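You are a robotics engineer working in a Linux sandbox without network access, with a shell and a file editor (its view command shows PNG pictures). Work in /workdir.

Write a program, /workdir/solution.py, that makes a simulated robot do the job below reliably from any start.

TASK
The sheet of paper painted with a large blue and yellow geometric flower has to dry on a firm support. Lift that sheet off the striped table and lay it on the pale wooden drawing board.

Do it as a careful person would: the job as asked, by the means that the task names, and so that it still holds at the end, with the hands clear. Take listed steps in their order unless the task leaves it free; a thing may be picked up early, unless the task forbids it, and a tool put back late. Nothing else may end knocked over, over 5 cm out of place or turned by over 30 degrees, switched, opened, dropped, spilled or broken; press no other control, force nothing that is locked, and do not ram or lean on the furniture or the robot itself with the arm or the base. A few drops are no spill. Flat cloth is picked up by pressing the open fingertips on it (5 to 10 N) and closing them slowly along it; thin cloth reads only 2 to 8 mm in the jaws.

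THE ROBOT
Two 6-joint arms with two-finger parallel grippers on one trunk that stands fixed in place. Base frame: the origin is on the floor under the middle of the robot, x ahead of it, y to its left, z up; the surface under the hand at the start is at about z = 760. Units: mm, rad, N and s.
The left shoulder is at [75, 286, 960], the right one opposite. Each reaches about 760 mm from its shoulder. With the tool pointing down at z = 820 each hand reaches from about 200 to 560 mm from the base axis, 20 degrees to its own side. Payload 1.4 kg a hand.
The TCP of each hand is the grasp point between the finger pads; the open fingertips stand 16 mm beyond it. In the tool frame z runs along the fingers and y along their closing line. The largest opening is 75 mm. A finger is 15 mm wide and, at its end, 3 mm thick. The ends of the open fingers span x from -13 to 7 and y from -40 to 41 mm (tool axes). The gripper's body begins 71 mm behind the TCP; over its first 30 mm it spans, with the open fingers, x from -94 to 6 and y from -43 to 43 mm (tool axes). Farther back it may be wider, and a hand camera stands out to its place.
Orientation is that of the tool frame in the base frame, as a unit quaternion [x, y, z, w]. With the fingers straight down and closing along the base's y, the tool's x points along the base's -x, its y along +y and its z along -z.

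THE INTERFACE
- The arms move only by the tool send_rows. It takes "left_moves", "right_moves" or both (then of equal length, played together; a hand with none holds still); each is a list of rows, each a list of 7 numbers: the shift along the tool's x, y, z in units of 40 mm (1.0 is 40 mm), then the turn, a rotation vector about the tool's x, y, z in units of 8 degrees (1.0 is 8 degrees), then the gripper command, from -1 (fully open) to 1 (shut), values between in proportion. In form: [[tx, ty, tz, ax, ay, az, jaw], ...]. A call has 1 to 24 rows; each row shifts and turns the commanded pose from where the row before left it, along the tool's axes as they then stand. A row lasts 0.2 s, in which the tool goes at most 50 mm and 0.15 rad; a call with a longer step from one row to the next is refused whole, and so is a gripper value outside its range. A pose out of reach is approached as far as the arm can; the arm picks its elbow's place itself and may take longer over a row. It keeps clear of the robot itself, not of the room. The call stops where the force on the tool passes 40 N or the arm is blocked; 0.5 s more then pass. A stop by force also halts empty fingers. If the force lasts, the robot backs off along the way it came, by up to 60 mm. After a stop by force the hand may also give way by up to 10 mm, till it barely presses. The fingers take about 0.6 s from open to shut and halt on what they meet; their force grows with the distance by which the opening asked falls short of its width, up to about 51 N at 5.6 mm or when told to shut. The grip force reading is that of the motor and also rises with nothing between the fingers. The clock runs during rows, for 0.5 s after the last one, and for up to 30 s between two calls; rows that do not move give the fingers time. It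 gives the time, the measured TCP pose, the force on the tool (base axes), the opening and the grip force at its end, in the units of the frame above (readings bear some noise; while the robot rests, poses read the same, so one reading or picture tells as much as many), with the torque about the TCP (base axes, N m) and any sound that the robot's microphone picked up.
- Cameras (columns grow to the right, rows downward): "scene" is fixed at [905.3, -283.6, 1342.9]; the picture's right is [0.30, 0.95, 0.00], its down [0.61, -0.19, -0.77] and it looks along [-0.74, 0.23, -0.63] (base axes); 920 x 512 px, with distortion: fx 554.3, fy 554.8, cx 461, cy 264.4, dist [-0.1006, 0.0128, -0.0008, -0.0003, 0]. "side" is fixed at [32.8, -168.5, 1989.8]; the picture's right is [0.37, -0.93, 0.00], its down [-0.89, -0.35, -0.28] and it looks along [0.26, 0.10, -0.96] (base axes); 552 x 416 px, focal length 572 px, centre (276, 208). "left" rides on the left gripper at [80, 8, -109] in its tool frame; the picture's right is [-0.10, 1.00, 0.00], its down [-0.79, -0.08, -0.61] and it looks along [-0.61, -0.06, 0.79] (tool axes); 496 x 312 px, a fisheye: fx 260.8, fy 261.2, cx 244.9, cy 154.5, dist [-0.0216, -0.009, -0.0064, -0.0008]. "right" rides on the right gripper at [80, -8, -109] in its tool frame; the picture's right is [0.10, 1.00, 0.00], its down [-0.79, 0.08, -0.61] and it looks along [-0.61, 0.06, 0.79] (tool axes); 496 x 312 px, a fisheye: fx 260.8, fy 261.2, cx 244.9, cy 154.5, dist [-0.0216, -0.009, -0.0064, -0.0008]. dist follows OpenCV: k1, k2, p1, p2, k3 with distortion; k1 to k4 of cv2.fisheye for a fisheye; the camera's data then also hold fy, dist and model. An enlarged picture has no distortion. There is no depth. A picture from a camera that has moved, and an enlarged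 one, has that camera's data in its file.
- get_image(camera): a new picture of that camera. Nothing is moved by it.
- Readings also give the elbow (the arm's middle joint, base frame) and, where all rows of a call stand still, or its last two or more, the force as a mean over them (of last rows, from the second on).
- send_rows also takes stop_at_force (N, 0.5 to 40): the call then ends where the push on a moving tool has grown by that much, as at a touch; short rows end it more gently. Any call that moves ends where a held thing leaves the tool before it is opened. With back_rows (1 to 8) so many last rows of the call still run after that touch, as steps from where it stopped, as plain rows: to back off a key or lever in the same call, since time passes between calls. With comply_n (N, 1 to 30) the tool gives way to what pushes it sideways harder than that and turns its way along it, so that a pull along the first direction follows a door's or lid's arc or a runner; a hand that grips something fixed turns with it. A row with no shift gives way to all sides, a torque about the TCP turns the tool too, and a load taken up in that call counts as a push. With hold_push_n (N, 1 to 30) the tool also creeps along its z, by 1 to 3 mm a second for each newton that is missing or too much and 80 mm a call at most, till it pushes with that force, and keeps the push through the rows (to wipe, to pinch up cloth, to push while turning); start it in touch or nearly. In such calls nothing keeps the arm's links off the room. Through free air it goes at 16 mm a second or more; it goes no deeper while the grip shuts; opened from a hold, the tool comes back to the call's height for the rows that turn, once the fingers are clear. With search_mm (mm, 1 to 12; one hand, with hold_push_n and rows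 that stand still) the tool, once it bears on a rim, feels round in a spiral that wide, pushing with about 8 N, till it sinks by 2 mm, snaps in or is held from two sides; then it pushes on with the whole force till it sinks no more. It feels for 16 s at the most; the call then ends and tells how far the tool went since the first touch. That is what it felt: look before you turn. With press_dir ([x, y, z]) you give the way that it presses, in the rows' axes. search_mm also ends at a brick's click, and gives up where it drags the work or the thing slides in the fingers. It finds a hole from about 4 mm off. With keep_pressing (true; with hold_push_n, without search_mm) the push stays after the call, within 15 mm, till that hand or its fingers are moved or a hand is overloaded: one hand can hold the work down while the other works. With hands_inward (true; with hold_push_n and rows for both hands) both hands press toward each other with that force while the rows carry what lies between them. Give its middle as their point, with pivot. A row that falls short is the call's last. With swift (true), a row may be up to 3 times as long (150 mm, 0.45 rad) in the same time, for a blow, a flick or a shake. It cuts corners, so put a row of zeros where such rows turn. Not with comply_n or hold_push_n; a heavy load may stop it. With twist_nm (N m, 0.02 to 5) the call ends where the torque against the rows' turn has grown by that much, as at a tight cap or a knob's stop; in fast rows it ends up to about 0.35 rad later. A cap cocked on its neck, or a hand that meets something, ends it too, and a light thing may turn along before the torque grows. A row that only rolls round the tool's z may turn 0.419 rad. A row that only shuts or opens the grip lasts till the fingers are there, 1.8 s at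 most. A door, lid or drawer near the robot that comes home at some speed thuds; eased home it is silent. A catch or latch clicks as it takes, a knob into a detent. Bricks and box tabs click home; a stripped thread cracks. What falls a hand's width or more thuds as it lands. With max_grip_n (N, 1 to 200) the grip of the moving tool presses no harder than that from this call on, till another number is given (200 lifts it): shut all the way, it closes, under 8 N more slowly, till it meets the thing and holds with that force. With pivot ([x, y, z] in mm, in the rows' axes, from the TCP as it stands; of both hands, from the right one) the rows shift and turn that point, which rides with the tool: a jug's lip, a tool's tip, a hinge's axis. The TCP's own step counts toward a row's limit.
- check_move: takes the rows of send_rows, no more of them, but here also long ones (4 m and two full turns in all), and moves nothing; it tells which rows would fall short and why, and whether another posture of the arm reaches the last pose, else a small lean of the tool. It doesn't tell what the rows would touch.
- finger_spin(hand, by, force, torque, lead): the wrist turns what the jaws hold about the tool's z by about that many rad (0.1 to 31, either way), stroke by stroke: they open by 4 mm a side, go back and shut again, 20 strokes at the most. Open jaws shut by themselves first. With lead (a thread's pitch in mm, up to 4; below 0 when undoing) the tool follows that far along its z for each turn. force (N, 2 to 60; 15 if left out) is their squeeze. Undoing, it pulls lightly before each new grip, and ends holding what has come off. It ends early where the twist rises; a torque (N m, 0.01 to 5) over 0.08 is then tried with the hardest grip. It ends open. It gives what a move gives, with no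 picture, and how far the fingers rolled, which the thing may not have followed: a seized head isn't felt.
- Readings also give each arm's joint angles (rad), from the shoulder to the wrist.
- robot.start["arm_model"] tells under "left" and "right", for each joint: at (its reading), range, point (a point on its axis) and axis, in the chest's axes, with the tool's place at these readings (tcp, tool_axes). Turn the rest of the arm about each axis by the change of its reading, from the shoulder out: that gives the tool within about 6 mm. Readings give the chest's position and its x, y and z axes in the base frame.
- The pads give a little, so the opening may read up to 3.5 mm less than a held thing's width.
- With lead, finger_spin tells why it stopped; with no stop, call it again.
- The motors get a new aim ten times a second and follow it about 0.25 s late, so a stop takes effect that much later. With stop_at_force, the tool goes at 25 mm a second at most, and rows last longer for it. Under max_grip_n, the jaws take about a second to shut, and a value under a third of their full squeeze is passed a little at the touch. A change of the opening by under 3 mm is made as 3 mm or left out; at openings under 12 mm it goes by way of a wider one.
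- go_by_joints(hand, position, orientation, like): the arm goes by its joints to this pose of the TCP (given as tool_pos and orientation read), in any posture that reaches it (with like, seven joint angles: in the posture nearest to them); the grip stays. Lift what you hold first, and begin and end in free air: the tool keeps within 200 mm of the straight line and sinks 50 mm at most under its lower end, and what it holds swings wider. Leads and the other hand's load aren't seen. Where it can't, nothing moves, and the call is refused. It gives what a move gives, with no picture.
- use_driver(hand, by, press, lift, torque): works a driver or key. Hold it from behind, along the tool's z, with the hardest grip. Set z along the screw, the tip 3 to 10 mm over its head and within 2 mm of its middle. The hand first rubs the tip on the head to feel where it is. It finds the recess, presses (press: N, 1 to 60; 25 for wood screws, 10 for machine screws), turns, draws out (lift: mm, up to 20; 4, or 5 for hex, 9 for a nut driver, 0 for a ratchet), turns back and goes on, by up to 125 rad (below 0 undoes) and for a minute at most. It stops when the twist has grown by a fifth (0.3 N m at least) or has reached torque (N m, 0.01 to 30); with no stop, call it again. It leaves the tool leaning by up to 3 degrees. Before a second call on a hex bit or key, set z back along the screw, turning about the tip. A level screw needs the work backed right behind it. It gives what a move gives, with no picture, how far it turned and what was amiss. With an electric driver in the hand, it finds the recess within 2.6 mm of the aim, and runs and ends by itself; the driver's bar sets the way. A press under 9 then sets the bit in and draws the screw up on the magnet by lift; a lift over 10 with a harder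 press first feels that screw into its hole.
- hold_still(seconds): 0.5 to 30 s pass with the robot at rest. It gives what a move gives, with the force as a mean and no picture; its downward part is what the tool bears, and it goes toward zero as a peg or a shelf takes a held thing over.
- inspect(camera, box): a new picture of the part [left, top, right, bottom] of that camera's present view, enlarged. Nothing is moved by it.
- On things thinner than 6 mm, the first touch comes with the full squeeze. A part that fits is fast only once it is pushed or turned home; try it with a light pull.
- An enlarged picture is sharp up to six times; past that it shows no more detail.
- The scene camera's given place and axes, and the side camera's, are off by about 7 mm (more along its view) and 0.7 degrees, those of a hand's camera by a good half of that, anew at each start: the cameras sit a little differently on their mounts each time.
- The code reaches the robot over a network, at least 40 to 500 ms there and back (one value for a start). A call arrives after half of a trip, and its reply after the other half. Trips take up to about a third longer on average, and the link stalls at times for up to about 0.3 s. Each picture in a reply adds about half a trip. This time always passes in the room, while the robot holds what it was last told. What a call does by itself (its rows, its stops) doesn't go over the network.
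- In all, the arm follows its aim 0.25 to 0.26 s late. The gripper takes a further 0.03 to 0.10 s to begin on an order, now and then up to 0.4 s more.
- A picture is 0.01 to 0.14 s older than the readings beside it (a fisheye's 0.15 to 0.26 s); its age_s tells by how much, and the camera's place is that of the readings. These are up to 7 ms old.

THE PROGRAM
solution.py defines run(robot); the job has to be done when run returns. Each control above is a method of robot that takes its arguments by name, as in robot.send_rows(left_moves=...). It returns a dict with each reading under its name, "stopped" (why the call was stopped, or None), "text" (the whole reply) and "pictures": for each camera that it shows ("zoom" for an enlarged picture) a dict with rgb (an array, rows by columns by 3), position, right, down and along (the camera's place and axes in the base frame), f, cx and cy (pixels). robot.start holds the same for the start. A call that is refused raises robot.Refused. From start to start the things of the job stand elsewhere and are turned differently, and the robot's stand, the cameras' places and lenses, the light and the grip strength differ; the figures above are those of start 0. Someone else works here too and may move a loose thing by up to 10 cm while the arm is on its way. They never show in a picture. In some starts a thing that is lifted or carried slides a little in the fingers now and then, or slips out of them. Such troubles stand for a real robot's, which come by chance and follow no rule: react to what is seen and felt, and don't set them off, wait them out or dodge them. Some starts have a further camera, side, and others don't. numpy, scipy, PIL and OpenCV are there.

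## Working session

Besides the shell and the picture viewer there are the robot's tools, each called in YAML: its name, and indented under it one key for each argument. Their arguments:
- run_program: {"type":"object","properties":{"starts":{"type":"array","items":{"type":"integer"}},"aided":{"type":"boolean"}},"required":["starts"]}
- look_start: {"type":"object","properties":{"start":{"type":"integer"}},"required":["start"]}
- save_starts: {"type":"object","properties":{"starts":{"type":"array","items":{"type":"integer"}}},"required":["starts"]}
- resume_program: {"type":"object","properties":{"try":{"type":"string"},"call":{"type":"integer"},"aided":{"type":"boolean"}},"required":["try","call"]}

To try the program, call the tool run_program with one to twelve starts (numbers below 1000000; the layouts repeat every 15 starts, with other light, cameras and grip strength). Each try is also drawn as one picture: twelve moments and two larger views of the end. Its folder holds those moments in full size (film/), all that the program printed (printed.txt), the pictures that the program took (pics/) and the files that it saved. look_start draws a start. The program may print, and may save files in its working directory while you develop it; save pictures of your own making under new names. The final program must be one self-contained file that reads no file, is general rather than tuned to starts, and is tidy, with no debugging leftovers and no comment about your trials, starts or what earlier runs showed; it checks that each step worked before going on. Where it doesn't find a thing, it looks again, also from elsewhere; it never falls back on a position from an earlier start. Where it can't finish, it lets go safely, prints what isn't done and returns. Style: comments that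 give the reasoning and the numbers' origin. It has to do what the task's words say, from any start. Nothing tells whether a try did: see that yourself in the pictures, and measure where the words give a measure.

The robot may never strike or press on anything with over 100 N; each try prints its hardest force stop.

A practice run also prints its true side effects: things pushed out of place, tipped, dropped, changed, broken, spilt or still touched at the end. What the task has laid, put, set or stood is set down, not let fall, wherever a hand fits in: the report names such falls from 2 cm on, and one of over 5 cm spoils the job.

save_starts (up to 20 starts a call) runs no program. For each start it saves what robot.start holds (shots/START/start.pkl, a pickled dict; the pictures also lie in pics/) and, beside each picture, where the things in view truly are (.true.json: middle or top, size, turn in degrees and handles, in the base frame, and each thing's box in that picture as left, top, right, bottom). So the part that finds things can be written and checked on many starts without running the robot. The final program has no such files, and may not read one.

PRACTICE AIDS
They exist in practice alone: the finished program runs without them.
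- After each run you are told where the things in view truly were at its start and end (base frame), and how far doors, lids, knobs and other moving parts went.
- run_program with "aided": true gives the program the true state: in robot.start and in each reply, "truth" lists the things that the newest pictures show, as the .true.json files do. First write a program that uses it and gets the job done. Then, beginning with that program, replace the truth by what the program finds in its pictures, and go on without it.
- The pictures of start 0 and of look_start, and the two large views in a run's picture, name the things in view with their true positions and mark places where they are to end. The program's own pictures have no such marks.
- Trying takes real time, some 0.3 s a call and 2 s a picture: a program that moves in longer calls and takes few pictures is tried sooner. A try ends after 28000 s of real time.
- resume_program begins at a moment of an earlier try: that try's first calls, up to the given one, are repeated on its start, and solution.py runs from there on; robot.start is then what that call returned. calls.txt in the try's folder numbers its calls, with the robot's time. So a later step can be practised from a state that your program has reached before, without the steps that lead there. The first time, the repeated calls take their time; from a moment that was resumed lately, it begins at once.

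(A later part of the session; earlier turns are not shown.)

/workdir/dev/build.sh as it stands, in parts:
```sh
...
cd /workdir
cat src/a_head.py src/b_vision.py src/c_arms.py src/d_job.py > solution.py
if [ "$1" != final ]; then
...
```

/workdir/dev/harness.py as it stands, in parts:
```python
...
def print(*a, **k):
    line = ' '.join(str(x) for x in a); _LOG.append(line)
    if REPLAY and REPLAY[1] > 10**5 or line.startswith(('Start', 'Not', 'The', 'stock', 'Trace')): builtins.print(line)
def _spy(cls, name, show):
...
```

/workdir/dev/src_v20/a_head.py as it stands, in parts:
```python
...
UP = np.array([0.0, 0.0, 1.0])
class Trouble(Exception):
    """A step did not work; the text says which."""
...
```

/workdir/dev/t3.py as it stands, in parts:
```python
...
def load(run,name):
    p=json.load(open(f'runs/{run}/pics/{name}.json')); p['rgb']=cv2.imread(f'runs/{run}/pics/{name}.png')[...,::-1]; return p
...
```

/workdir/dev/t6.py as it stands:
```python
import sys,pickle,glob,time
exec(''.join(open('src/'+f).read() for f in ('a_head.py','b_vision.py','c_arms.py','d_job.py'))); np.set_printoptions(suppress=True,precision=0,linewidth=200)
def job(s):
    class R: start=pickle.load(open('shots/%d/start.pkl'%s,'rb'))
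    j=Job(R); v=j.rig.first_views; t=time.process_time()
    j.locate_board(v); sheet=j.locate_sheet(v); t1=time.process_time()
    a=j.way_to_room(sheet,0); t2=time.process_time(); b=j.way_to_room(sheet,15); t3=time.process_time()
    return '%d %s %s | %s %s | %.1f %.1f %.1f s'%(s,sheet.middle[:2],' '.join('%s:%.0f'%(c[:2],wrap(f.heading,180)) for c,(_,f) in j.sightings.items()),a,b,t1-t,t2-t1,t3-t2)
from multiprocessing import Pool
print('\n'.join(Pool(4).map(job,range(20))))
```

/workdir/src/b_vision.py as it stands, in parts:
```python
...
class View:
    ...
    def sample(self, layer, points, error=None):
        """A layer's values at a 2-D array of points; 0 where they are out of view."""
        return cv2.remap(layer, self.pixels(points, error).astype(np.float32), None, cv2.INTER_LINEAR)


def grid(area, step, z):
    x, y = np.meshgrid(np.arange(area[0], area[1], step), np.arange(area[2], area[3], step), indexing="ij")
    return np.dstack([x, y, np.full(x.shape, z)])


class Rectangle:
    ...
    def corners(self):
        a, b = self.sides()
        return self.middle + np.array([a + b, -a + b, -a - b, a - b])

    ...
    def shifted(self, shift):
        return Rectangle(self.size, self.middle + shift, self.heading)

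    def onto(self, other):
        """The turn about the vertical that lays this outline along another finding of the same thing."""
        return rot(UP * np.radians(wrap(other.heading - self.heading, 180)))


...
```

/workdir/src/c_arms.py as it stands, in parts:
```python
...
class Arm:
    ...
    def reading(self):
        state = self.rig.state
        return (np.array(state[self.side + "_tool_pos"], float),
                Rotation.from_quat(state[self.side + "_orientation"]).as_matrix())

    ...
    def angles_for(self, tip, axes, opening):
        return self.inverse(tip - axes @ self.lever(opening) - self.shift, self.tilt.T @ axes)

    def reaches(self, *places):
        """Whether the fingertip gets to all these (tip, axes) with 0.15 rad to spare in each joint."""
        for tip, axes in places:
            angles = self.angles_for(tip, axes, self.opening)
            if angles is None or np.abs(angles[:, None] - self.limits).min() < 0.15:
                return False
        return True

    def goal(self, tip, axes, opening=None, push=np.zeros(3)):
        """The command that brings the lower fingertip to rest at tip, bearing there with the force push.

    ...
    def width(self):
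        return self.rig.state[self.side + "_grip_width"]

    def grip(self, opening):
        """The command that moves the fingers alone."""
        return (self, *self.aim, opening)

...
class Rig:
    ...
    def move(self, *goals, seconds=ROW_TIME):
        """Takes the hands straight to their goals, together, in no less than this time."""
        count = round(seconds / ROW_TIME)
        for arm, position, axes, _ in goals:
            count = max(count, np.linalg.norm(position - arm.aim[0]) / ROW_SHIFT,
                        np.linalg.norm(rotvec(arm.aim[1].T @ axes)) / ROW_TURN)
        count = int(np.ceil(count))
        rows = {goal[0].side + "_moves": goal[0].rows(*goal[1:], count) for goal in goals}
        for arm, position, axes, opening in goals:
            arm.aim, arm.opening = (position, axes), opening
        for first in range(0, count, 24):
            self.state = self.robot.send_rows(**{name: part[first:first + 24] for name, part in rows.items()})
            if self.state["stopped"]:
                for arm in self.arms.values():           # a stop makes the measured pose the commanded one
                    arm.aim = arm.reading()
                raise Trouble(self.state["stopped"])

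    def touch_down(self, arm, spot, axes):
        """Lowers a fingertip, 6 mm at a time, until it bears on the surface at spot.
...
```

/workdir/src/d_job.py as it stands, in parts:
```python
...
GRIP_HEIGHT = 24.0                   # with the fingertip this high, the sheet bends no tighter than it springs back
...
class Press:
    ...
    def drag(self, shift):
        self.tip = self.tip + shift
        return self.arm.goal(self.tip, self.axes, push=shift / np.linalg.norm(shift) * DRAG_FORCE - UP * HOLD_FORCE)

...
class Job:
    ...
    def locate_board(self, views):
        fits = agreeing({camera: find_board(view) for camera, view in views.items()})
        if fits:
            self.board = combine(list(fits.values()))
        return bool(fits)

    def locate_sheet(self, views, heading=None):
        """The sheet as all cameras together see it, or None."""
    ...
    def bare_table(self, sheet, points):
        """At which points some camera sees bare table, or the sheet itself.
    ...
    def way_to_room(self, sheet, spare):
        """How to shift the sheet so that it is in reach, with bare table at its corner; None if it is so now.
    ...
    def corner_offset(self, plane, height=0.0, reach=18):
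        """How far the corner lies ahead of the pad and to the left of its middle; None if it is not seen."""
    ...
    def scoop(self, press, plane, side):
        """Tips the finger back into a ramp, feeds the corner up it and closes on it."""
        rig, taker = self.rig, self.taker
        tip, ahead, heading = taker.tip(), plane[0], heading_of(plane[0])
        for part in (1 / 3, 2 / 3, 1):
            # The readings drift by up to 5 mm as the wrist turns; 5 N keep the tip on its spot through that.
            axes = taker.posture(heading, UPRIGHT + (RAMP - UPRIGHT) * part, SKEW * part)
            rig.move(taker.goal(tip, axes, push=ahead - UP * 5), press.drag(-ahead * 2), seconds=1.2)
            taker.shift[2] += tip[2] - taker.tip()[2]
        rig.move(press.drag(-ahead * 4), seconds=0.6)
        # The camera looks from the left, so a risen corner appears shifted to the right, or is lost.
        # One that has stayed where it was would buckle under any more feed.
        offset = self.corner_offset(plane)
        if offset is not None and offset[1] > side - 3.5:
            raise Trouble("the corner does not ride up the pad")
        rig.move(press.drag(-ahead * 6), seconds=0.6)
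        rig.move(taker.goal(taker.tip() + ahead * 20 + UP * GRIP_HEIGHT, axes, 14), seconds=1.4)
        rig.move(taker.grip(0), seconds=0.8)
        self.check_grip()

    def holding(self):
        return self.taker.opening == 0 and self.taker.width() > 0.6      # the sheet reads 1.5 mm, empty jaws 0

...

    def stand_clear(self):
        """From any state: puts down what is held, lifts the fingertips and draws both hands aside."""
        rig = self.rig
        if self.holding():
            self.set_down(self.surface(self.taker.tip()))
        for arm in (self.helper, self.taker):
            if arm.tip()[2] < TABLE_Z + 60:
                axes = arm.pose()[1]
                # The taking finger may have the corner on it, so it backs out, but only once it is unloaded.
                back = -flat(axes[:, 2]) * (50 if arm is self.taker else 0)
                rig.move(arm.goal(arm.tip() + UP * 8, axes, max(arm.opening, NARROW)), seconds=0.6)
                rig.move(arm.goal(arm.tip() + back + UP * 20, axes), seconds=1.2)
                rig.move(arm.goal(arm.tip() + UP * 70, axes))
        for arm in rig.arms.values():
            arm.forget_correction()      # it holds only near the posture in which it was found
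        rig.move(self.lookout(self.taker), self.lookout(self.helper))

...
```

```bash
cd /workdir; python3 - <<'E'
import re
p='src/c_arms.py'; s=open(p).read()
s=s.replace('''        """Whether the fingertip gets to all these (tip, axes) with 0.15 rad to spare in each joint."""
        for tip, axes in places:
            angles = self.angles_for(tip, axes, self.opening)
            if angles is None or np.abs(angles[:, None] - self.limits).min() < 0.15:
                return False
''','''        """Whether the fingertip gets to all these (tip, axes) with 0.15 rad to spare in each joint.

        The elbow has to stay bent by 0.7 rad: a straighter arm is stiff and reads forces badly along its length.
        """
        for tip, axes in places:
            angles = self.angles_for(tip, axes, self.opening)
            if angles is None or np.abs(angles[:, None] - self.limits).min() < 0.15 or angles[2] < 0.7:
                return False
''')
s=s.replace('''                for arm in self.arms.values():           # a stop makes the measured pose the commanded one
                    arm.aim = arm.reading()
''','''                for arm in self.arms.values():
                    arm.aim = arm.reading()              # a stop makes the measured pose the commanded one
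                    if arm.opening > 0:                  # and halts empty fingers where they are
                        arm.opening = min(arm.width(), 75.0)
''')
open(p,'w').write(s)
p='src/d_job.py'; s=open(p).read()
old=s[s.index("        rig.move(press.drag(-ahead * 4), seconds=0.6)\n"):s.index("        rig.move(taker.grip(0), seconds=0.8)")]
new='''        for _ in range(2):               # a corner that stays down would buckle the sheet under any more feed
            rig.move(press.drag(-ahead * 4), seconds=0.6)
            # The camera looks from the left, so a risen corner appears shifted to the right, or is lost.
            offset = self.corner_offset(plane)
            if offset is None or offset[1] < side - 3.5:
                break
        else:
            raise Trouble("the corner does not ride up the pad")
        rig.move(press.drag(-ahead * 6), seconds=0.6)
        # The fingertip comes off the table first; only then does it go in under the sheet.
        tip = taker.tip()
        rig.move(taker.goal(tip + ahead * 4 + UP * 6, axes), seconds=1.2)
        rig.move(taker.goal(tip + ahead * 20 + UP * GRIP_HEIGHT, axes, 14), seconds=1.2)
'''
s=s.replace(old,new)
old=s[s.index("    def stand_clear(self):"):s.index('        rig = self.rig\n        if self.holding():')]
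new='''    def stand_clear(self):
        """Withdraws the hands; after a stop on the way it goes on from where they are."""
        for _ in range(3):
            try:
                return self.withdraw()
            except Trouble as trouble:
                print("Withdrawing again:", trouble)
        raise Trouble("the hands cannot be drawn aside")

    def withdraw(self):
        """From any state: puts down what is held, lifts the fingertips and draws both hands aside."""
'''
s=s.replace(old,new)
open(p,'w').write(s)
E
sed -i "s/('Start', 'Not', 'The', 'stock', 'Trace')/('Start', 'Not', 'The', 'With', 'Trace')/" dev/harness.py
dev/build.sh; python3 dev/t6.py
```

```text
0 [ 594. -102.] sc:3 ri:-6 | None [ 0. 15.  0.] | 2.1 0.1 0.3 s
1 [598. -69.] sc:3 ri:1 si:3 | None [ 0. 15.  0.] | 2.6 0.0 0.2 s
2 [586. -71.] sc:3 ri:7 si:3 | None [ 0. 15.  0.] | 2.3 0.0 0.2 s
3 [637. -71.] sc:2 si:2 | [-30.  30.   0.] [-30.  30.   0.] | 2.2 0.6 0.5 s
4 [626. -77.] sc:3 ri:1 si:2 | None [-15.  15.   0.] | 2.7 0.1 0.4 s
5 [591. -72.] sc:2 ri:2 si:2 | None [-90.   0.   0.] | 2.4 0.0 0.2 s
6 [591. -70.] sc:2 ri:1 si:2 | None [ 0. 15.  0.] | 2.7 0.0 0.2 s
7 [533. -75.] sc:2 ri:4 si:2 | None [ 0. 15.  0.] | 2.5 0.0 0.2 s
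8 [583. -64.] sc:2 ri:-0 si:2 | None None | 2.4 0.0 0.0 s
9 [584. -75.] sc:2 ri:3 si:1 | None [15. 15.  0.] | 2.2 0.0 0.2 s
10 [ 582. -120.] sc:2 ri:2 le:6 si:2 | None None | 2.5 0.0 0.0 s
11 [633. -53.] sc:2 si:2 | None [-30.   0.   0.] | 2.1 0.1 3.5 s
12 [639. -74.] sc:2 ri:3 si:2 | [-30.  30.   0.] [-30.  30.   0.] | 2.4 0.6 0.5 s
13 [544. -71.] sc:2 ri:3 | None [ 0. 15.  0.] | 2.4 0.0 0.2 s
14 [592. -17.] sc:3 ri:5 si:1 | None [ 0. 15.  0.] | 2.3 0.0 0.2 s
15 [ 588. -101.] sc:2 si:3 | None [ 0. 15.  0.] | 2.1 0.0 0.2 s
16 [585. -68.] sc:2 ri:-0 si:3 | None None | 2.3 0.0 0.0 s
17 [583. -63.] sc:2 ri:5 si:2 | None [ 0. 15.  0.] | 2.0 0.0 0.2 s
18 [641. -61.] sc:2 ri:0 | [-30.  15.   0.] [-30.  15.   0.] | 2.1 0.3 0.3 s
19 [630. -69.] sc:3 ri:1 | None [-15.  15.   0.] | 2.0 0.1 0.2 s
```

```bash
cd /workdir; cat > dev/q2.py <<'E'
import sys,pickle,glob,time
exec(''.join(open('src/'+f).read() for f in ('a_head.py','b_vision.py','c_arms.py','d_job.py'))); np.set_printoptions(suppress=True,precision=0,linewidth=200)
ims=[]
for s in map(int,sys.argv[1:]):
    class R: start=pickle.load(open('shots/%d/start.pkl'%s,'rb'))
    j=Job(R); v=j.rig.first_views
    j.locate_board(v); sheet=j.locate_sheet(v)
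    points = sheet.middle + grid([-220, 221] * 2, 1.0, 0)
    bl=~j.bare_table(sheet,points)
    view,fit=j.sightings['scene']
    im=view.sample(view.rgb,fit.middle + (points - sheet.middle) @ fit.onto(sheet), fit.error).clip(0,255).astype(np.uint8)[...,::-1].copy()
    im[bl]=im[bl]*0.6+np.array([0,0,100])
    sh=j.way_to_room(sheet,15)
    if sh is not None:
        c=sheet.shifted(sh).corners()-sheet.middle+220
        cv2.polylines(im,[c[:,[1,0]].astype(np.int32)],True,(0,255,0),1)
    ims.append(im[::-1,::-1])
cv2.imwrite('dev/m.jpg',np.hstack(ims))
E
python3 dev/q2.py 5 1 12
```

```text
(no output)
```

View /workdir/dev/m.jpg

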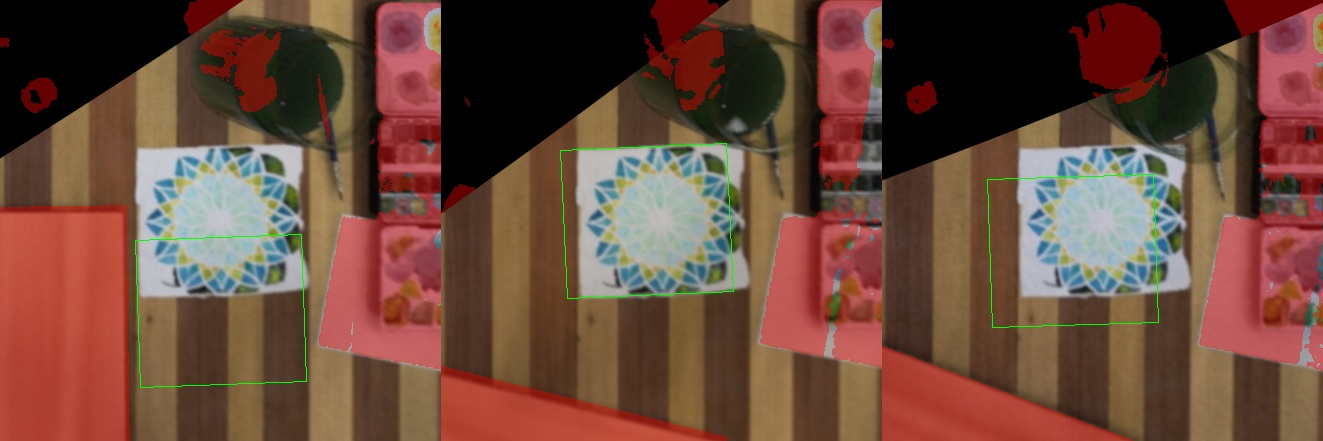

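run_program:
  starts: [4,14,18,27,101,102,103,110]
  aided: true

```text
start 4: the program ran to its end; ended at 61 s after 45 calls; force stops 0; side effects: none; picture: runs/022_start4/film.png
truly, at the start (base frame, mm): flower painting middle [643.0, -70.0, 761.0], its own corners [[564.0, 12.0, 762.0], [575.0, -157.0, 763.0], [720.0, -150.0, 762.0], [714.0, 15.0, 762.0]], 0% lying open; drawing board middle [375.0, 212.0, 763.0], turned 90.0 degrees; brush drawer middle [396.0, 290.0, 648.0], slid to 0.0 (shut 0.0, open 300.0); blank sheet middle [575.0, 490.0, 760.0], its own corners [[495.0, 567.0, 761.0], [506.0, 402.0, 761.0], [656.0, 413.0, 761.0], [644.0, 577.0, 761.0]], 0% lying open; paper towel middle [570.0, -245.0, 760.0], its own corners [[517.0, -164.0, 761.0], [490.0, -301.0, 760.0], [623.0, -327.0, 760.0], [649.0, -189.0, 761.0]], 0% lying open; kneaded eraser middle [764.0, 108.0, 766.0]; mixing flap middle [590.0, -315.0, 772.0], turned to 180.0 degrees (shut 0.0, open 180.0)
truly, at the end (base frame, mm): flower painting middle [376.0, 199.0, 767.0], its own corners [[275.0, 148.0, 768.0], [440.0, 110.0, 769.0], [475.0, 250.0, 768.0], [315.0, 292.0, 768.0]], 0% lying open; drawing board middle [375.0, 212.0, 763.0], turned 90.0 degrees; paper towel middle [570.0, -245.0, 760.0], its own corners [[517.0, -164.0, 761.0], [490.0, -301.0, 760.0], [623.0, -327.0, 760.0], [649.0, -189.0, 761.0]], 0% lying open; brush drawer middle [396.0, 290.0, 648.0], slid to 0.0 (shut 0.0, open 300.0); mixing flap middle [590.0, -315.0, 772.0], turned to 180.0 degrees (shut 0.0, open 180.0); blank sheet middle [575.0, 490.0, 760.0], its own corners [[495.0, 567.0, 761.0], [506.0, 402.0, 761.0], [656.0, 413.0, 761.0], [644.0, 577.0, 761.0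]], 0% lying open; mixing dish middle [545.0, -510.0, 767.0], turned -87.0 degrees; tube drawer middle [396.0, -490.0, 648.0], slid to 0.0 (shut 0.0, open 300.0); deep gold pan middle [661.0, -257.0, 767.0], turned -90.0 degrees; pearl pink pan middle [661.0, -273.0, 767.0], turned -90.0 degrees; copper pan middle [661.0, -241.0, 767.0], turned -90.0 degrees; pale gold pan middle [661.0, -289.0, 767.0], turned -90.0 degrees; bronze pan middle [661.0, -225.0, 767.0], turned -90.0 degrees; bright gold pan middle [661.0, -305.0, 767.0], turned -90.0 degrees; silver pan middle [660.0, -321.0, 767.0], turned -90.0 degrees; pearl blue pan middle [660.0, -337.0, 767.0], turned -90.0 degrees
truly, parts that move: brush drawer slides from 0 (shut) to 300 (open) mm: 0 at the start, 0 to 0 on the way, 0 at the end; mixing flap turns from 0 (shut) to 180 (open) degrees: 180 at the start, 180 to 180 on the way, 180 at the end; tube drawer slides from 0 (shut) to 300 (open) mm: 0 at the start, 0 to 0 on the way, 0 at the end
The painting lies on the drawing board.

start 14: the program ran to its end; ended at 128 s after 106 calls; force stops 0; side effects: none; picture: runs/022_start14/film.png
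truly, at the start (base frame, mm): flower painting middle [593.0, -20.0, 761.0], its own corners [[514.0, 62.0, 762.0], [525.0, -106.0, 763.0], [670.0, -100.0, 762.0], [664.0, 65.0, 762.0]], 0% lying open; drawing board middle [337.0, 221.0, 763.0], turned 84.0 degrees; paper towel middle [520.0, -195.0, 760.0], its own corners [[467.0, -114.0, 761.0], [440.0, -251.0, 760.0], [573.0, -277.0, 760.0], [599.0, -139.0, 761.0]], 0% lying open; mixing flap middle [540.0, -265.0, 772.0], turned to 180.0 degrees (shut 0.0, open 180.0); bronze pan middle [611.0, -175.0, 767.0], turned -90.0 degrees; copper pan middle [611.0, -191.0, 767.0], turned -90.0 degrees; deep gold pan middle [611.0, -207.0, 767.0], turned -90.0 degrees; pearl pink pan middle [611.0, -223.0, 767.0], turned -90.0 degrees; olive pan middle [633.0, -175.0, 767.0], turned -90.0 degrees; pale gold pan middle [611.0, -239.0, 767.0], turned -90.0 degrees; sap green pan middle [633.0, -191.0, 767.0], turned -90.0 degrees; forest green pan middle [633.0, -207.0, 767.0], turned -90.0 degrees; bright gold pan middle [611.0, -255.0, 767.0], turned -90.0 degrees; indigo pan middle [633.0, -223.0, 767.0], turned -90.0 degrees; silver pan middle [611.0, -271.0, 767.0], turned -90.0 degrees; viridian pan middle [633.0, -239.0, 767.0], turned -90.0 degrees
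truly, at the end (base frame, mm): flower painting middle [321.0, 226.0, 767.0], its own corners [[220.0, 174.0, 768.0], [385.0, 136.0, 769.0], [420.0, 277.0, 768.0], [260.0, 318.0, 768.0]], 0% lying open; drawing board middle [337.0, 221.0, 763.0], turned 84.0 degrees; paper towel middle [520.0, -195.0, 760.0], its own corners [[467.0, -114.0, 761.0], [440.0, -251.0, 760.0], [573.0, -277.0, 760.0], [599.0, -139.0, 761.0]], 0% lying open; mixing flap middle [540.0, -265.0, 772.0], turned to 180.0 degrees (shut 0.0, open 180.0); blank sheet middle [525.0, 540.0, 760.0], its own corners [[444.0, 617.0, 761.0], [456.0, 452.0, 761.0], [606.0, 463.0, 761.0], [594.0, 628.0, 761.0]], 0% lying open; mixing dish middle [495.0, -460.0, 767.0], turned -87.0 degrees; bright gold pan middle [611.0, -255.0, 767.0], turned -90.0 degrees; pale gold pan middle [611.0, -239.0, 767.0], turned -90.0 degrees; silver pan middle [611.0, -271.0, 767.0], turned -90.0 degrees; pearl pink pan middle [611.0, -223.0, 767.0], turned -90.0 degrees; pearl blue pan middle [610.0, -287.0, 767.0], turned -90.0 degrees; deep gold pan middle [611.0, -207.0, 767.0], turned -90.0 degrees; pearl green pan middle [610.0, -303.0, 767.0], turned -90.0 degrees; copper pan middle [611.0, -191.0, 767.0], turned -90.0 degrees; bronze pan middle [611.0, -175.0, 767.0], turned -90.0 degrees; turquoise pan middle [633.0, -255.0, 767.0], turned -90.0 degrees
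truly, parts that move: mixing flap turns from 0 (shut) to 180 (open) degrees: 180 at the start, 180 to 180 on the way, 180 at the end
Starting over: the corner does not ride up the pad
The slide [ 0. 30.  0.]
The painting lies on the drawing board.

start 18: the program ran to its end; ended at 83 s after 63 calls; force stops 0; side effects: none; picture: runs/022_start18/film.png
truly, at the start (base frame, mm): flower painting middle [643.0, -70.0, 761.0], its own corners [[564.0, 12.0, 762.0], [575.0, -156.0, 763.0], [720.0, -150.0, 762.0], [714.0, 15.0, 762.0]], 0% lying open; drawing board middle [369.0, 77.0, 763.0], turned -106.0 degrees; paper towel middle [570.0, -245.0, 760.0], its own corners [[517.0, -164.0, 761.0], [490.0, -301.0, 760.0], [623.0, -327.0, 760.0], [649.0, -189.0, 761.0]], 0% lying open; mixing flap middle [590.0, -315.0, 772.0], turned to 180.0 degrees (shut 0.0, open 180.0); brush drawer middle [396.0, 290.0, 648.0], slid to 0.0 (shut 0.0, open 300.0); bronze pan middle [661.0, -225.0, 767.0], turned -90.0 degrees; copper pan middle [661.0, -241.0, 767.0], turned -90.0 degrees; deep gold pan middle [661.0, -257.0, 767.0], turned -90.0 degrees; pearl pink pan middle [661.0, -273.0, 767.0], turned -90.0 degrees; olive pan middle [683.0, -225.0, 767.0], turned -90.0 degrees; pale gold pan middle [661.0, -289.0, 767.0], turned -90.0 degrees; sap green pan middle [683.0, -241.0, 767.0], turned -90.0 degrees; forest green pan middle [683.0, -257.0, 767.0], turned -90.0 degrees; bright gold pan middle [661.0, -305.0, 767.0], turned -90.0 degrees; indigo pan middle [683.0, -273.0, 767.0], turned -90.0 degrees; silver pan middle [661.0, -321.0, 767.0], turned -90.0 degrees
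truly, at the end (base frame, mm): flower painting middle [360.0, 86.0, 767.0], its own corners [[257.0, 38.0, 768.0], [420.0, -6.0, 769.0], [461.0, 133.0, 768.0], [303.0, 181.0, 768.0]], 0% lying open; drawing board middle [369.0, 77.0, 763.0], turned -106.0 degrees; paper towel middle [570.0, -245.0, 760.0], its own corners [[517.0, -164.0, 761.0], [490.0, -301.0, 760.0], [623.0, -327.0, 760.0], [649.0, -189.0, 761.0]], 0% lying open; brush drawer middle [396.0, 290.0, 648.0], slid to 0.0 (shut 0.0, open 300.0); blank sheet middle [575.0, 490.0, 760.0], its own corners [[494.0, 567.0, 761.0], [506.0, 402.0, 761.0], [656.0, 413.0, 761.0], [644.0, 578.0, 761.0]], 0% lying open; mixing flap middle [590.0, -315.0, 772.0], turned to 180.0 degrees (shut 0.0, open 180.0); tube drawer middle [396.0, -490.0, 648.0], slid to 0.0 (shut 0.0, open 300.0); mixing dish middle [545.0, -510.0, 767.0], turned -87.0 degrees; deep gold pan middle [661.0, -257.0, 767.0], turned -90.0 degrees; pearl pink pan middle [661.0, -273.0, 767.0], turned -90.0 degrees; copper pan middle [661.0, -241.0, 767.0], turned -90.0 degrees; pale gold pan middle [661.0, -289.0, 767.0], turned -90.0 degrees; bronze pan middle [661.0, -225.0, 767.0], turned -90.0 degrees; bright gold pan middle [661.0, -305.0, 767.0], turned -90.0 degrees; silver pan middle [661.0, -321.0, 767.0], turned -90.0 degrees; pearl blue pan middle [660.0, -337.0, 767.0], turned -90.0 degrees
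truly, parts that move: mixing flap turns from 0 (shut) to 180 (open) degrees: 180 at the start, 180 to 180 on the way, 180 at the end; brush drawer slides from 0 (shut) to 300 (open) mm: 0 at the start, 0 to 0 on the way, 0 at the end; tube drawer slides from 0 (shut) to 300 (open) mm: 0 at the start, 0 to 0 on the way, 0 at the end
The slide [-30.  15.   0.]
The painting lies on the drawing board.

start 27: the program ran to its end; ended at 96 s after 66 calls; force stops 0; side effects: none; picture: runs/022_start27/film.png
truly, at the start (base frame, mm): flower painting middle [643.0, -70.0, 761.0], its own corners [[564.0, 12.0, 762.0], [575.0, -157.0, 763.0], [720.0, -150.0, 762.0], [714.0, 15.0, 762.0]], 0% lying open; drawing board middle [353.0, 104.0, 763.0], turned 70.0 degrees; paper towel middle [570.0, -245.0, 760.0], its own corners [[517.0, -164.0, 761.0], [490.0, -301.0, 760.0], [623.0, -327.0, 760.0], [649.0, -189.0, 761.0]], 0% lying open; mixing flap middle [590.0, -315.0, 772.0], turned to 180.0 degrees (shut 0.0, open 180.0); bronze pan middle [661.0, -225.0, 767.0], turned -90.0 degrees; copper pan middle [661.0, -241.0, 767.0], turned -90.0 degrees; deep gold pan middle [661.0, -257.0, 767.0], turned -90.0 degrees; pearl pink pan middle [661.0, -273.0, 767.0], turned -90.0 degrees; olive pan middle [683.0, -225.0, 767.0], turned -90.0 degrees; sap green pan middle [683.0, -241.0, 767.0], turned -90.0 degrees; pale gold pan middle [661.0, -289.0, 767.0], turned -90.0 degrees; forest green pan middle [683.0, -257.0, 767.0], turned -90.0 degrees; bright gold pan middle [661.0, -305.0, 767.0], turned -90.0 degrees; indigo pan middle [683.0, -273.0, 767.0], turned -90.0 degrees; silver pan middle [660.0, -321.0, 767.0], turned -90.0 degrees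; viridian pan middle [683.0, -289.0, 767.0], turned -90.0 degrees
truly, at the end (base frame, mm): flower painting middle [352.0, 113.0, 767.0], its own corners [[246.0, 72.0, 768.0], [406.0, 17.0, 769.0], [455.0, 153.0, 768.0], [301.0, 211.0, 768.0]], 0% lying open; drawing board middle [353.0, 104.0, 763.0], turned 70.0 degrees; paper towel middle [570.0, -245.0, 760.0], its own corners [[517.0, -164.0, 761.0], [490.0, -301.0, 760.0], [623.0, -327.0, 760.0], [649.0, -189.0, 761.0]], 0% lying open; mixing flap middle [590.0, -315.0, 772.0], turned to 180.0 degrees (shut 0.0, open 180.0); blank sheet middle [575.0, 490.0, 760.0], its own corners [[495.0, 567.0, 761.0], [506.0, 402.0, 761.0], [656.0, 413.0, 761.0], [644.0, 577.0, 761.0]], 0% lying open; mixing dish middle [545.0, -510.0, 767.0], turned -87.0 degrees; deep gold pan middle [661.0, -257.0, 767.0], turned -90.0 degrees; pearl pink pan middle [661.0, -273.0, 767.0], turned -90.0 degrees; copper pan middle [661.0, -241.0, 767.0], turned -90.0 degrees; bronze pan middle [661.0, -225.0, 767.0], turned -90.0 degrees; pale gold pan middle [661.0, -289.0, 767.0], turned -90.0 degrees; bright gold pan middle [661.0, -305.0, 767.0], turned -90.0 degrees; silver pan middle [660.0, -321.0, 767.0], turned -90.0 degrees; pearl blue pan middle [660.0, -337.0, 767.0], turned -90.0 degrees; pearl green pan middle [660.0, -353.0, 767.0], turned -90.0 degrees; forest green pan middle [683.0, -257.0, 767.0], turned -90.0 degrees
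truly, parts that move: mixing flap turns from 0 (shut) to 180 (open) degrees: 180 at the start, 180 to 180 on the way, 180 at the end
The slide [-30.  30.   0.]
The painting lies on the drawing board.

start 101: the program ran to its end; ended at 148 s after 79 calls; force stops 0; side effects: none; picture: runs/022_start101/film.png
truly, at the start (base frame, mm): flower painting middle [643.0, -70.0, 761.0], its own corners [[564.0, 12.0, 762.0], [575.0, -156.0, 763.0], [720.0, -150.0, 762.0], [714.0, 15.0, 762.0]], 0% lying open; drawing board middle [363.0, 99.0, 763.0], turned -67.0 degrees; paper towel middle [570.0, -245.0, 760.0], its own corners [[517.0, -164.0, 761.0], [490.0, -301.0, 760.0], [623.0, -327.0, 760.0], [649.0, -189.0, 761.0]], 0% lying open; mixing flap middle [590.0, -315.0, 772.0], turned to 180.0 degrees (shut 0.0, open 180.0); bronze pan middle [661.0, -225.0, 767.0], turned -90.0 degrees; copper pan middle [661.0, -241.0, 767.0], turned -90.0 degrees; deep gold pan middle [661.0, -257.0, 767.0], turned -90.0 degrees; pearl pink pan middle [661.0, -273.0, 767.0], turned -90.0 degrees; olive pan middle [683.0, -225.0, 767.0], turned -90.0 degrees; sap green pan middle [683.0, -241.0, 767.0], turned -90.0 degrees; pale gold pan middle [661.0, -289.0, 767.0], turned -90.0 degrees; forest green pan middle [683.0, -257.0, 767.0], turned -90.0 degrees; bright gold pan middle [661.0, -305.0, 767.0], turned -90.0 degrees; blank sheet middle [575.0, 490.0, 760.0], its own corners [[494.0, 567.0, 761.0], [506.0, 402.0, 761.0], [656.0, 413.0, 761.0], [644.0, 578.0, 761.0]], 0% lying open; indigo pan middle [683.0, -273.0, 767.0], turned -90.0 degrees; silver pan middle [661.0, -321.0, 767.0], turned -90.0 degrees
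truly, at the end (base frame, mm): flower painting middle [360.0, 140.0, 767.0], its own corners [[399.0, 247.0, 768.0], [252.0, 163.0, 769.0], [321.0, 36.0, 768.0], [467.0, 113.0, 768.0]], 0% lying open; drawing board middle [347.0, 120.0, 763.0], turned -63.0 degrees; paper towel middle [558.0, -251.0, 760.0], its own corners [[487.0, -185.0, 761.0], [494.0, -325.0, 760.0], [629.0, -318.0, 760.0], [622.0, -178.0, 761.0]], 0% lying open; blank sheet middle [575.0, 490.0, 760.0], its own corners [[494.0, 567.0, 761.0], [506.0, 402.0, 761.0], [656.0, 413.0, 761.0], [644.0, 578.0, 761.0]], 0% lying open; mixing flap middle [590.0, -315.0, 772.0], turned to 180.0 degrees (shut 0.0, open 180.0); mixing dish middle [545.0, -510.0, 767.0], turned -87.0 degrees; deep gold pan middle [661.0, -257.0, 767.0], turned -90.0 degrees; copper pan middle [661.0, -241.0, 767.0], turned -90.0 degrees; pearl pink pan middle [661.0, -273.0, 767.0], turned -90.0 degrees; bronze pan middle [661.0, -225.0, 767.0], turned -90.0 degrees; pale gold pan middle [661.0, -289.0, 767.0], turned -90.0 degrees; bright gold pan middle [661.0, -305.0, 767.0], turned -90.0 degrees; silver pan middle [661.0, -321.0, 767.0], turned -90.0 degrees; pearl blue pan middle [660.0, -337.0, 767.0], turned -90.0 degrees; pearl green pan middle [660.0, -353.0, 767.0], turned -90.0 degrees
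truly, parts that move: mixing flap turns from 0 (shut) to 180 (open) degrees: 180 at the start, 180 to 180 on the way, 180 at the end
The slide [-30.   0.   0.]
The slide [-75.   0.   0.]
The painting lies on the drawing board.

start 102: the program ran to its end; ended at 94 s after 64 calls; force stops 0; side effects: none; picture: runs/022_start102/film.png
truly, at the start (base frame, mm): flower painting middle [643.0, -70.0, 761.0], its own corners [[564.0, 12.0, 762.0], [575.0, -157.0, 763.0], [720.0, -150.0, 762.0], [714.0, 15.0, 762.0]], 0% lying open; drawing board middle [353.0, 104.0, 763.0], turned 70.0 degrees; paper towel middle [570.0, -245.0, 760.0], its own corners [[517.0, -164.0, 761.0], [490.0, -301.0, 760.0], [623.0, -327.0, 760.0], [649.0, -189.0, 761.0]], 0% lying open; mixing flap middle [590.0, -315.0, 772.0], turned to 180.0 degrees (shut 0.0, open 180.0); bronze pan middle [661.0, -225.0, 767.0], turned -90.0 degrees; copper pan middle [661.0, -241.0, 767.0], turned -90.0 degrees; deep gold pan middle [661.0, -257.0, 767.0], turned -90.0 degrees; pearl pink pan middle [661.0, -273.0, 767.0], turned -90.0 degrees; olive pan middle [683.0, -225.0, 767.0], turned -90.0 degrees; pale gold pan middle [661.0, -289.0, 767.0], turned -90.0 degrees; brush drawer middle [396.0, 290.0, 648.0], slid to 0.0 (shut 0.0, open 300.0); sap green pan middle [683.0, -241.0, 767.0], turned -90.0 degrees; bright gold pan middle [661.0, -305.0, 767.0], turned -90.0 degrees; forest green pan middle [683.0, -257.0, 767.0], turned -90.0 degrees
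truly, at the end (base frame, mm): flower painting middle [346.0, 112.0, 767.0], its own corners [[241.0, 68.0, 768.0], [402.0, 17.0, 769.0], [448.0, 154.0, 768.0], [292.0, 209.0, 768.0]], 0% lying open; drawing board middle [353.0, 104.0, 763.0], turned 70.0 degrees; paper towel middle [570.0, -245.0, 760.0], its own corners [[517.0, -164.0, 761.0], [490.0, -301.0, 760.0], [623.0, -327.0, 760.0], [649.0, -189.0, 761.0]], 0% lying open; blank sheet middle [575.0, 490.0, 760.0], its own corners [[495.0, 567.0, 761.0], [506.0, 402.0, 761.0], [656.0, 413.0, 761.0], [644.0, 577.0, 761.0]], 0% lying open; mixing flap middle [590.0, -315.0, 772.0], turned to 180.0 degrees (shut 0.0, open 180.0); mixing dish middle [545.0, -510.0, 767.0], turned -87.0 degrees; deep gold pan middle [661.0, -257.0, 767.0], turned -90.0 degrees; pearl pink pan middle [661.0, -273.0, 767.0], turned -90.0 degrees; copper pan middle [661.0, -241.0, 767.0], turned -90.0 degrees; pale gold pan middle [661.0, -289.0, 767.0], turned -90.0 degrees; bronze pan middle [661.0, -225.0, 767.0], turned -90.0 degrees; bright gold pan middle [661.0, -305.0, 767.0], turned -90.0 degrees; silver pan middle [660.0, -321.0, 767.0], turned -90.0 degrees; pearl blue pan middle [660.0, -337.0, 767.0], turned -90.0 degrees; pearl green pan middle [660.0, -353.0, 767.0], turned -90.0 degrees; forest green pan middle [683.0, -257.0, 767.0], turned -90.0 degrees
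truly, parts that move: mixing flap turns from 0 (shut) to 180 (open) degrees: 180 at the start, 180 to 180 on the way, 180 at the end; brush drawer slides from 0 (shut) to 300 (open) mm: 0 at the start, 0 to 0 on the way, 0 at the end; tube drawer slides from 0 (shut) to 300 (open) mm: 0 at the start, 0 to 0 on the way, 0 at the end
The slide [-30.  15.   0.]
The painting lies on the drawing board.

start 103: the program ran to its end; ended at 64 s after 52 calls; force stops 0; side effects: none; picture: runs/022_start103/film.png
truly, at the start (base frame, mm): flower painting middle [543.0, -70.0, 761.0], its own corners [[464.0, 12.0, 762.0], [475.0, -156.0, 763.0], [620.0, -150.0, 762.0], [614.0, 15.0, 762.0]], 0% lying open; drawing board middle [291.0, 32.0, 763.0], turned 96.0 degrees; paper towel middle [470.0, -245.0, 760.0], its own corners [[417.0, -164.0, 761.0], [390.0, -301.0, 760.0], [523.0, -327.0, 760.0], [549.0, -189.0, 761.0]], 0% lying open; mixing flap middle [490.0, -315.0, 772.0], turned to 180.0 degrees (shut 0.0, open 180.0); bronze pan middle [561.0, -225.0, 767.0], turned -90.0 degrees; copper pan middle [561.0, -241.0, 767.0], turned -90.0 degrees; deep gold pan middle [561.0, -257.0, 767.0], turned -90.0 degrees; pearl pink pan middle [561.0, -273.0, 767.0], turned -90.0 degrees; olive pan middle [583.0, -225.0, 767.0], turned -90.0 degrees; pale gold pan middle [561.0, -289.0, 767.0], turned -90.0 degrees; sap green pan middle [583.0, -241.0, 767.0], turned -90.0 degrees; forest green pan middle [583.0, -257.0, 767.0], turned -90.0 degrees; bright gold pan middle [561.0, -305.0, 767.0], turned -90.0 degrees; indigo pan middle [583.0, -273.0, 767.0], turned -90.0 degrees; silver pan middle [560.0, -321.0, 767.0], turned -90.0 degrees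; viridian pan middle [583.0, -289.0, 767.0], turned -90.0 degrees
truly, at the end (base frame, mm): flower painting middle [284.0, 39.0, 767.0], its own corners [[188.0, -23.0, 768.0], [356.0, -44.0, 769.0], [378.0, 99.0, 768.0], [214.0, 125.0, 768.0]], 0% lying open; drawing board middle [291.0, 32.0, 763.0], turned 96.0 degrees; paper towel middle [470.0, -245.0, 760.0], its own corners [[417.0, -164.0, 761.0], [390.0, -301.0, 760.0], [523.0, -327.0, 760.0], [549.0, -189.0, 761.0]], 0% lying open; mixing flap middle [490.0, -315.0, 772.0], turned to 180.0 degrees (shut 0.0, open 180.0); blank sheet middle [475.0, 490.0, 760.0], its own corners [[395.0, 567.0, 761.0], [406.0, 402.0, 761.0], [556.0, 413.0, 761.0], [544.0, 577.0, 761.0]], 0% lying open; deep gold pan middle [561.0, -257.0, 767.0], turned -90.0 degrees; pearl pink pan middle [561.0, -273.0, 767.0], turned -90.0 degrees; copper pan middle [561.0, -241.0, 767.0], turned -90.0 degrees; pale gold pan middle [561.0, -289.0, 767.0], turned -90.0 degrees; bronze pan middle [561.0, -225.0, 767.0], turned -90.0 degrees; bright gold pan middle [561.0, -305.0, 767.0], turned -90.0 degrees; silver pan middle [560.0, -321.0, 767.0], turned -90.0 degrees; pearl blue pan middle [560.0, -337.0, 767.0], turned -90.0 degrees; pearl green pan middle [560.0, -353.0, 767.0], turned -90.0 degrees; forest green pan middle [583.0, -257.0, 767.0], turned -90.0 degrees; indigo pan middle [583.0, -273.0, 767.0], turned -90.0 degrees
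truly, parts that move: mixing flap turns from 0 (shut) to 180 (open) degrees: 180 at the start, 180 to 180 on the way, 180 at the end
The painting lies on the drawing board.

start 110: the program ran to its end; ended at 57 s after 50 calls; force stops 0; side effects: none; picture: runs/022_start110/film.png
truly, at the start (base frame, mm): flower painting middle [593.0, -70.0, 761.0], its own corners [[514.0, 12.0, 762.0], [525.0, -157.0, 763.0], [670.0, -150.0, 762.0], [664.0, 15.0, 762.0]], 0% lying open; drawing board middle [419.0, 163.0, 763.0], turned 1.0 degrees; paper towel middle [520.0, -245.0, 760.0], its own corners [[467.0, -164.0, 761.0], [440.0, -301.0, 760.0], [573.0, -327.0, 760.0], [599.0, -189.0, 761.0]], 0% lying open; mixing flap middle [540.0, -315.0, 772.0], turned to 180.0 degrees (shut 0.0, open 180.0); bronze pan middle [611.0, -225.0, 767.0], turned -90.0 degrees; copper pan middle [611.0, -241.0, 767.0], turned -90.0 degrees; deep gold pan middle [611.0, -257.0, 767.0], turned -90.0 degrees; blank sheet middle [525.0, 490.0, 760.0], its own corners [[445.0, 567.0, 761.0], [456.0, 402.0, 761.0], [606.0, 413.0, 761.0], [594.0, 577.0, 761.0]], 0% lying open; pearl pink pan middle [611.0, -273.0, 767.0], turned -90.0 degrees; olive pan middle [633.0, -225.0, 767.0], turned -90.0 degrees; pale gold pan middle [611.0, -289.0, 767.0], turned -90.0 degrees; sap green pan middle [633.0, -241.0, 767.0], turned -90.0 degrees; forest green pan middle [633.0, -257.0, 767.0], turned -90.0 degrees; kneaded eraser middle [714.0, 108.0, 766.0]; bright gold pan middle [611.0, -305.0, 767.0], turned -90.0 degrees; indigo pan middle [633.0, -273.0, 767.0], turned -90.0 degrees
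truly, at the end (base frame, mm): flower painting middle [407.0, 176.0, 767.0], its own corners [[302.0, 133.0, 768.0], [462.0, 81.0, 769.0], [510.0, 218.0, 768.0], [354.0, 274.0, 768.0]], 0% lying open; drawing board middle [419.0, 163.0, 763.0], turned 1.0 degrees; paper towel middle [520.0, -245.0, 760.0], its own corners [[467.0, -164.0, 761.0], [440.0, -301.0, 760.0], [573.0, -327.0, 760.0], [599.0, -189.0, 761.0]], 0% lying open; mixing flap middle [540.0, -315.0, 772.0], turned to 180.0 degrees (shut 0.0, open 180.0); blank sheet middle [525.0, 490.0, 760.0], its own corners [[445.0, 567.0, 761.0], [456.0, 402.0, 761.0], [606.0, 413.0, 761.0], [594.0, 577.0, 761.0]], 0% lying open; deep gold pan middle [611.0, -257.0, 767.0], turned -90.0 degrees; copper pan middle [611.0, -241.0, 767.0], turned -90.0 degrees; pearl pink pan middle [611.0, -273.0, 767.0], turned -90.0 degrees; bronze pan middle [611.0, -225.0, 767.0], turned -90.0 degrees; pale gold pan middle [611.0, -289.0, 767.0], turned -90.0 degrees; bright gold pan middle [611.0, -305.0, 767.0], turned -90.0 degrees; silver pan middle [610.0, -321.0, 767.0], turned -90.0 degrees; mixing dish middle [495.0, -510.0, 767.0], turned -87.0 degrees; pearl blue pan middle [610.0, -337.0, 767.0], turned -90.0 degrees; pearl green pan middle [610.0, -353.0, 767.0], turned -90.0 degrees; forest green pan middle [633.0, -257.0, 767.0], turned -90.0 degrees
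truly, parts that move: mixing flap turns from 0 (shut) to 180 (open) degrees: 180 at the start, 180 to 180 on the way, 180 at the end
The painting lies on the drawing board.
```

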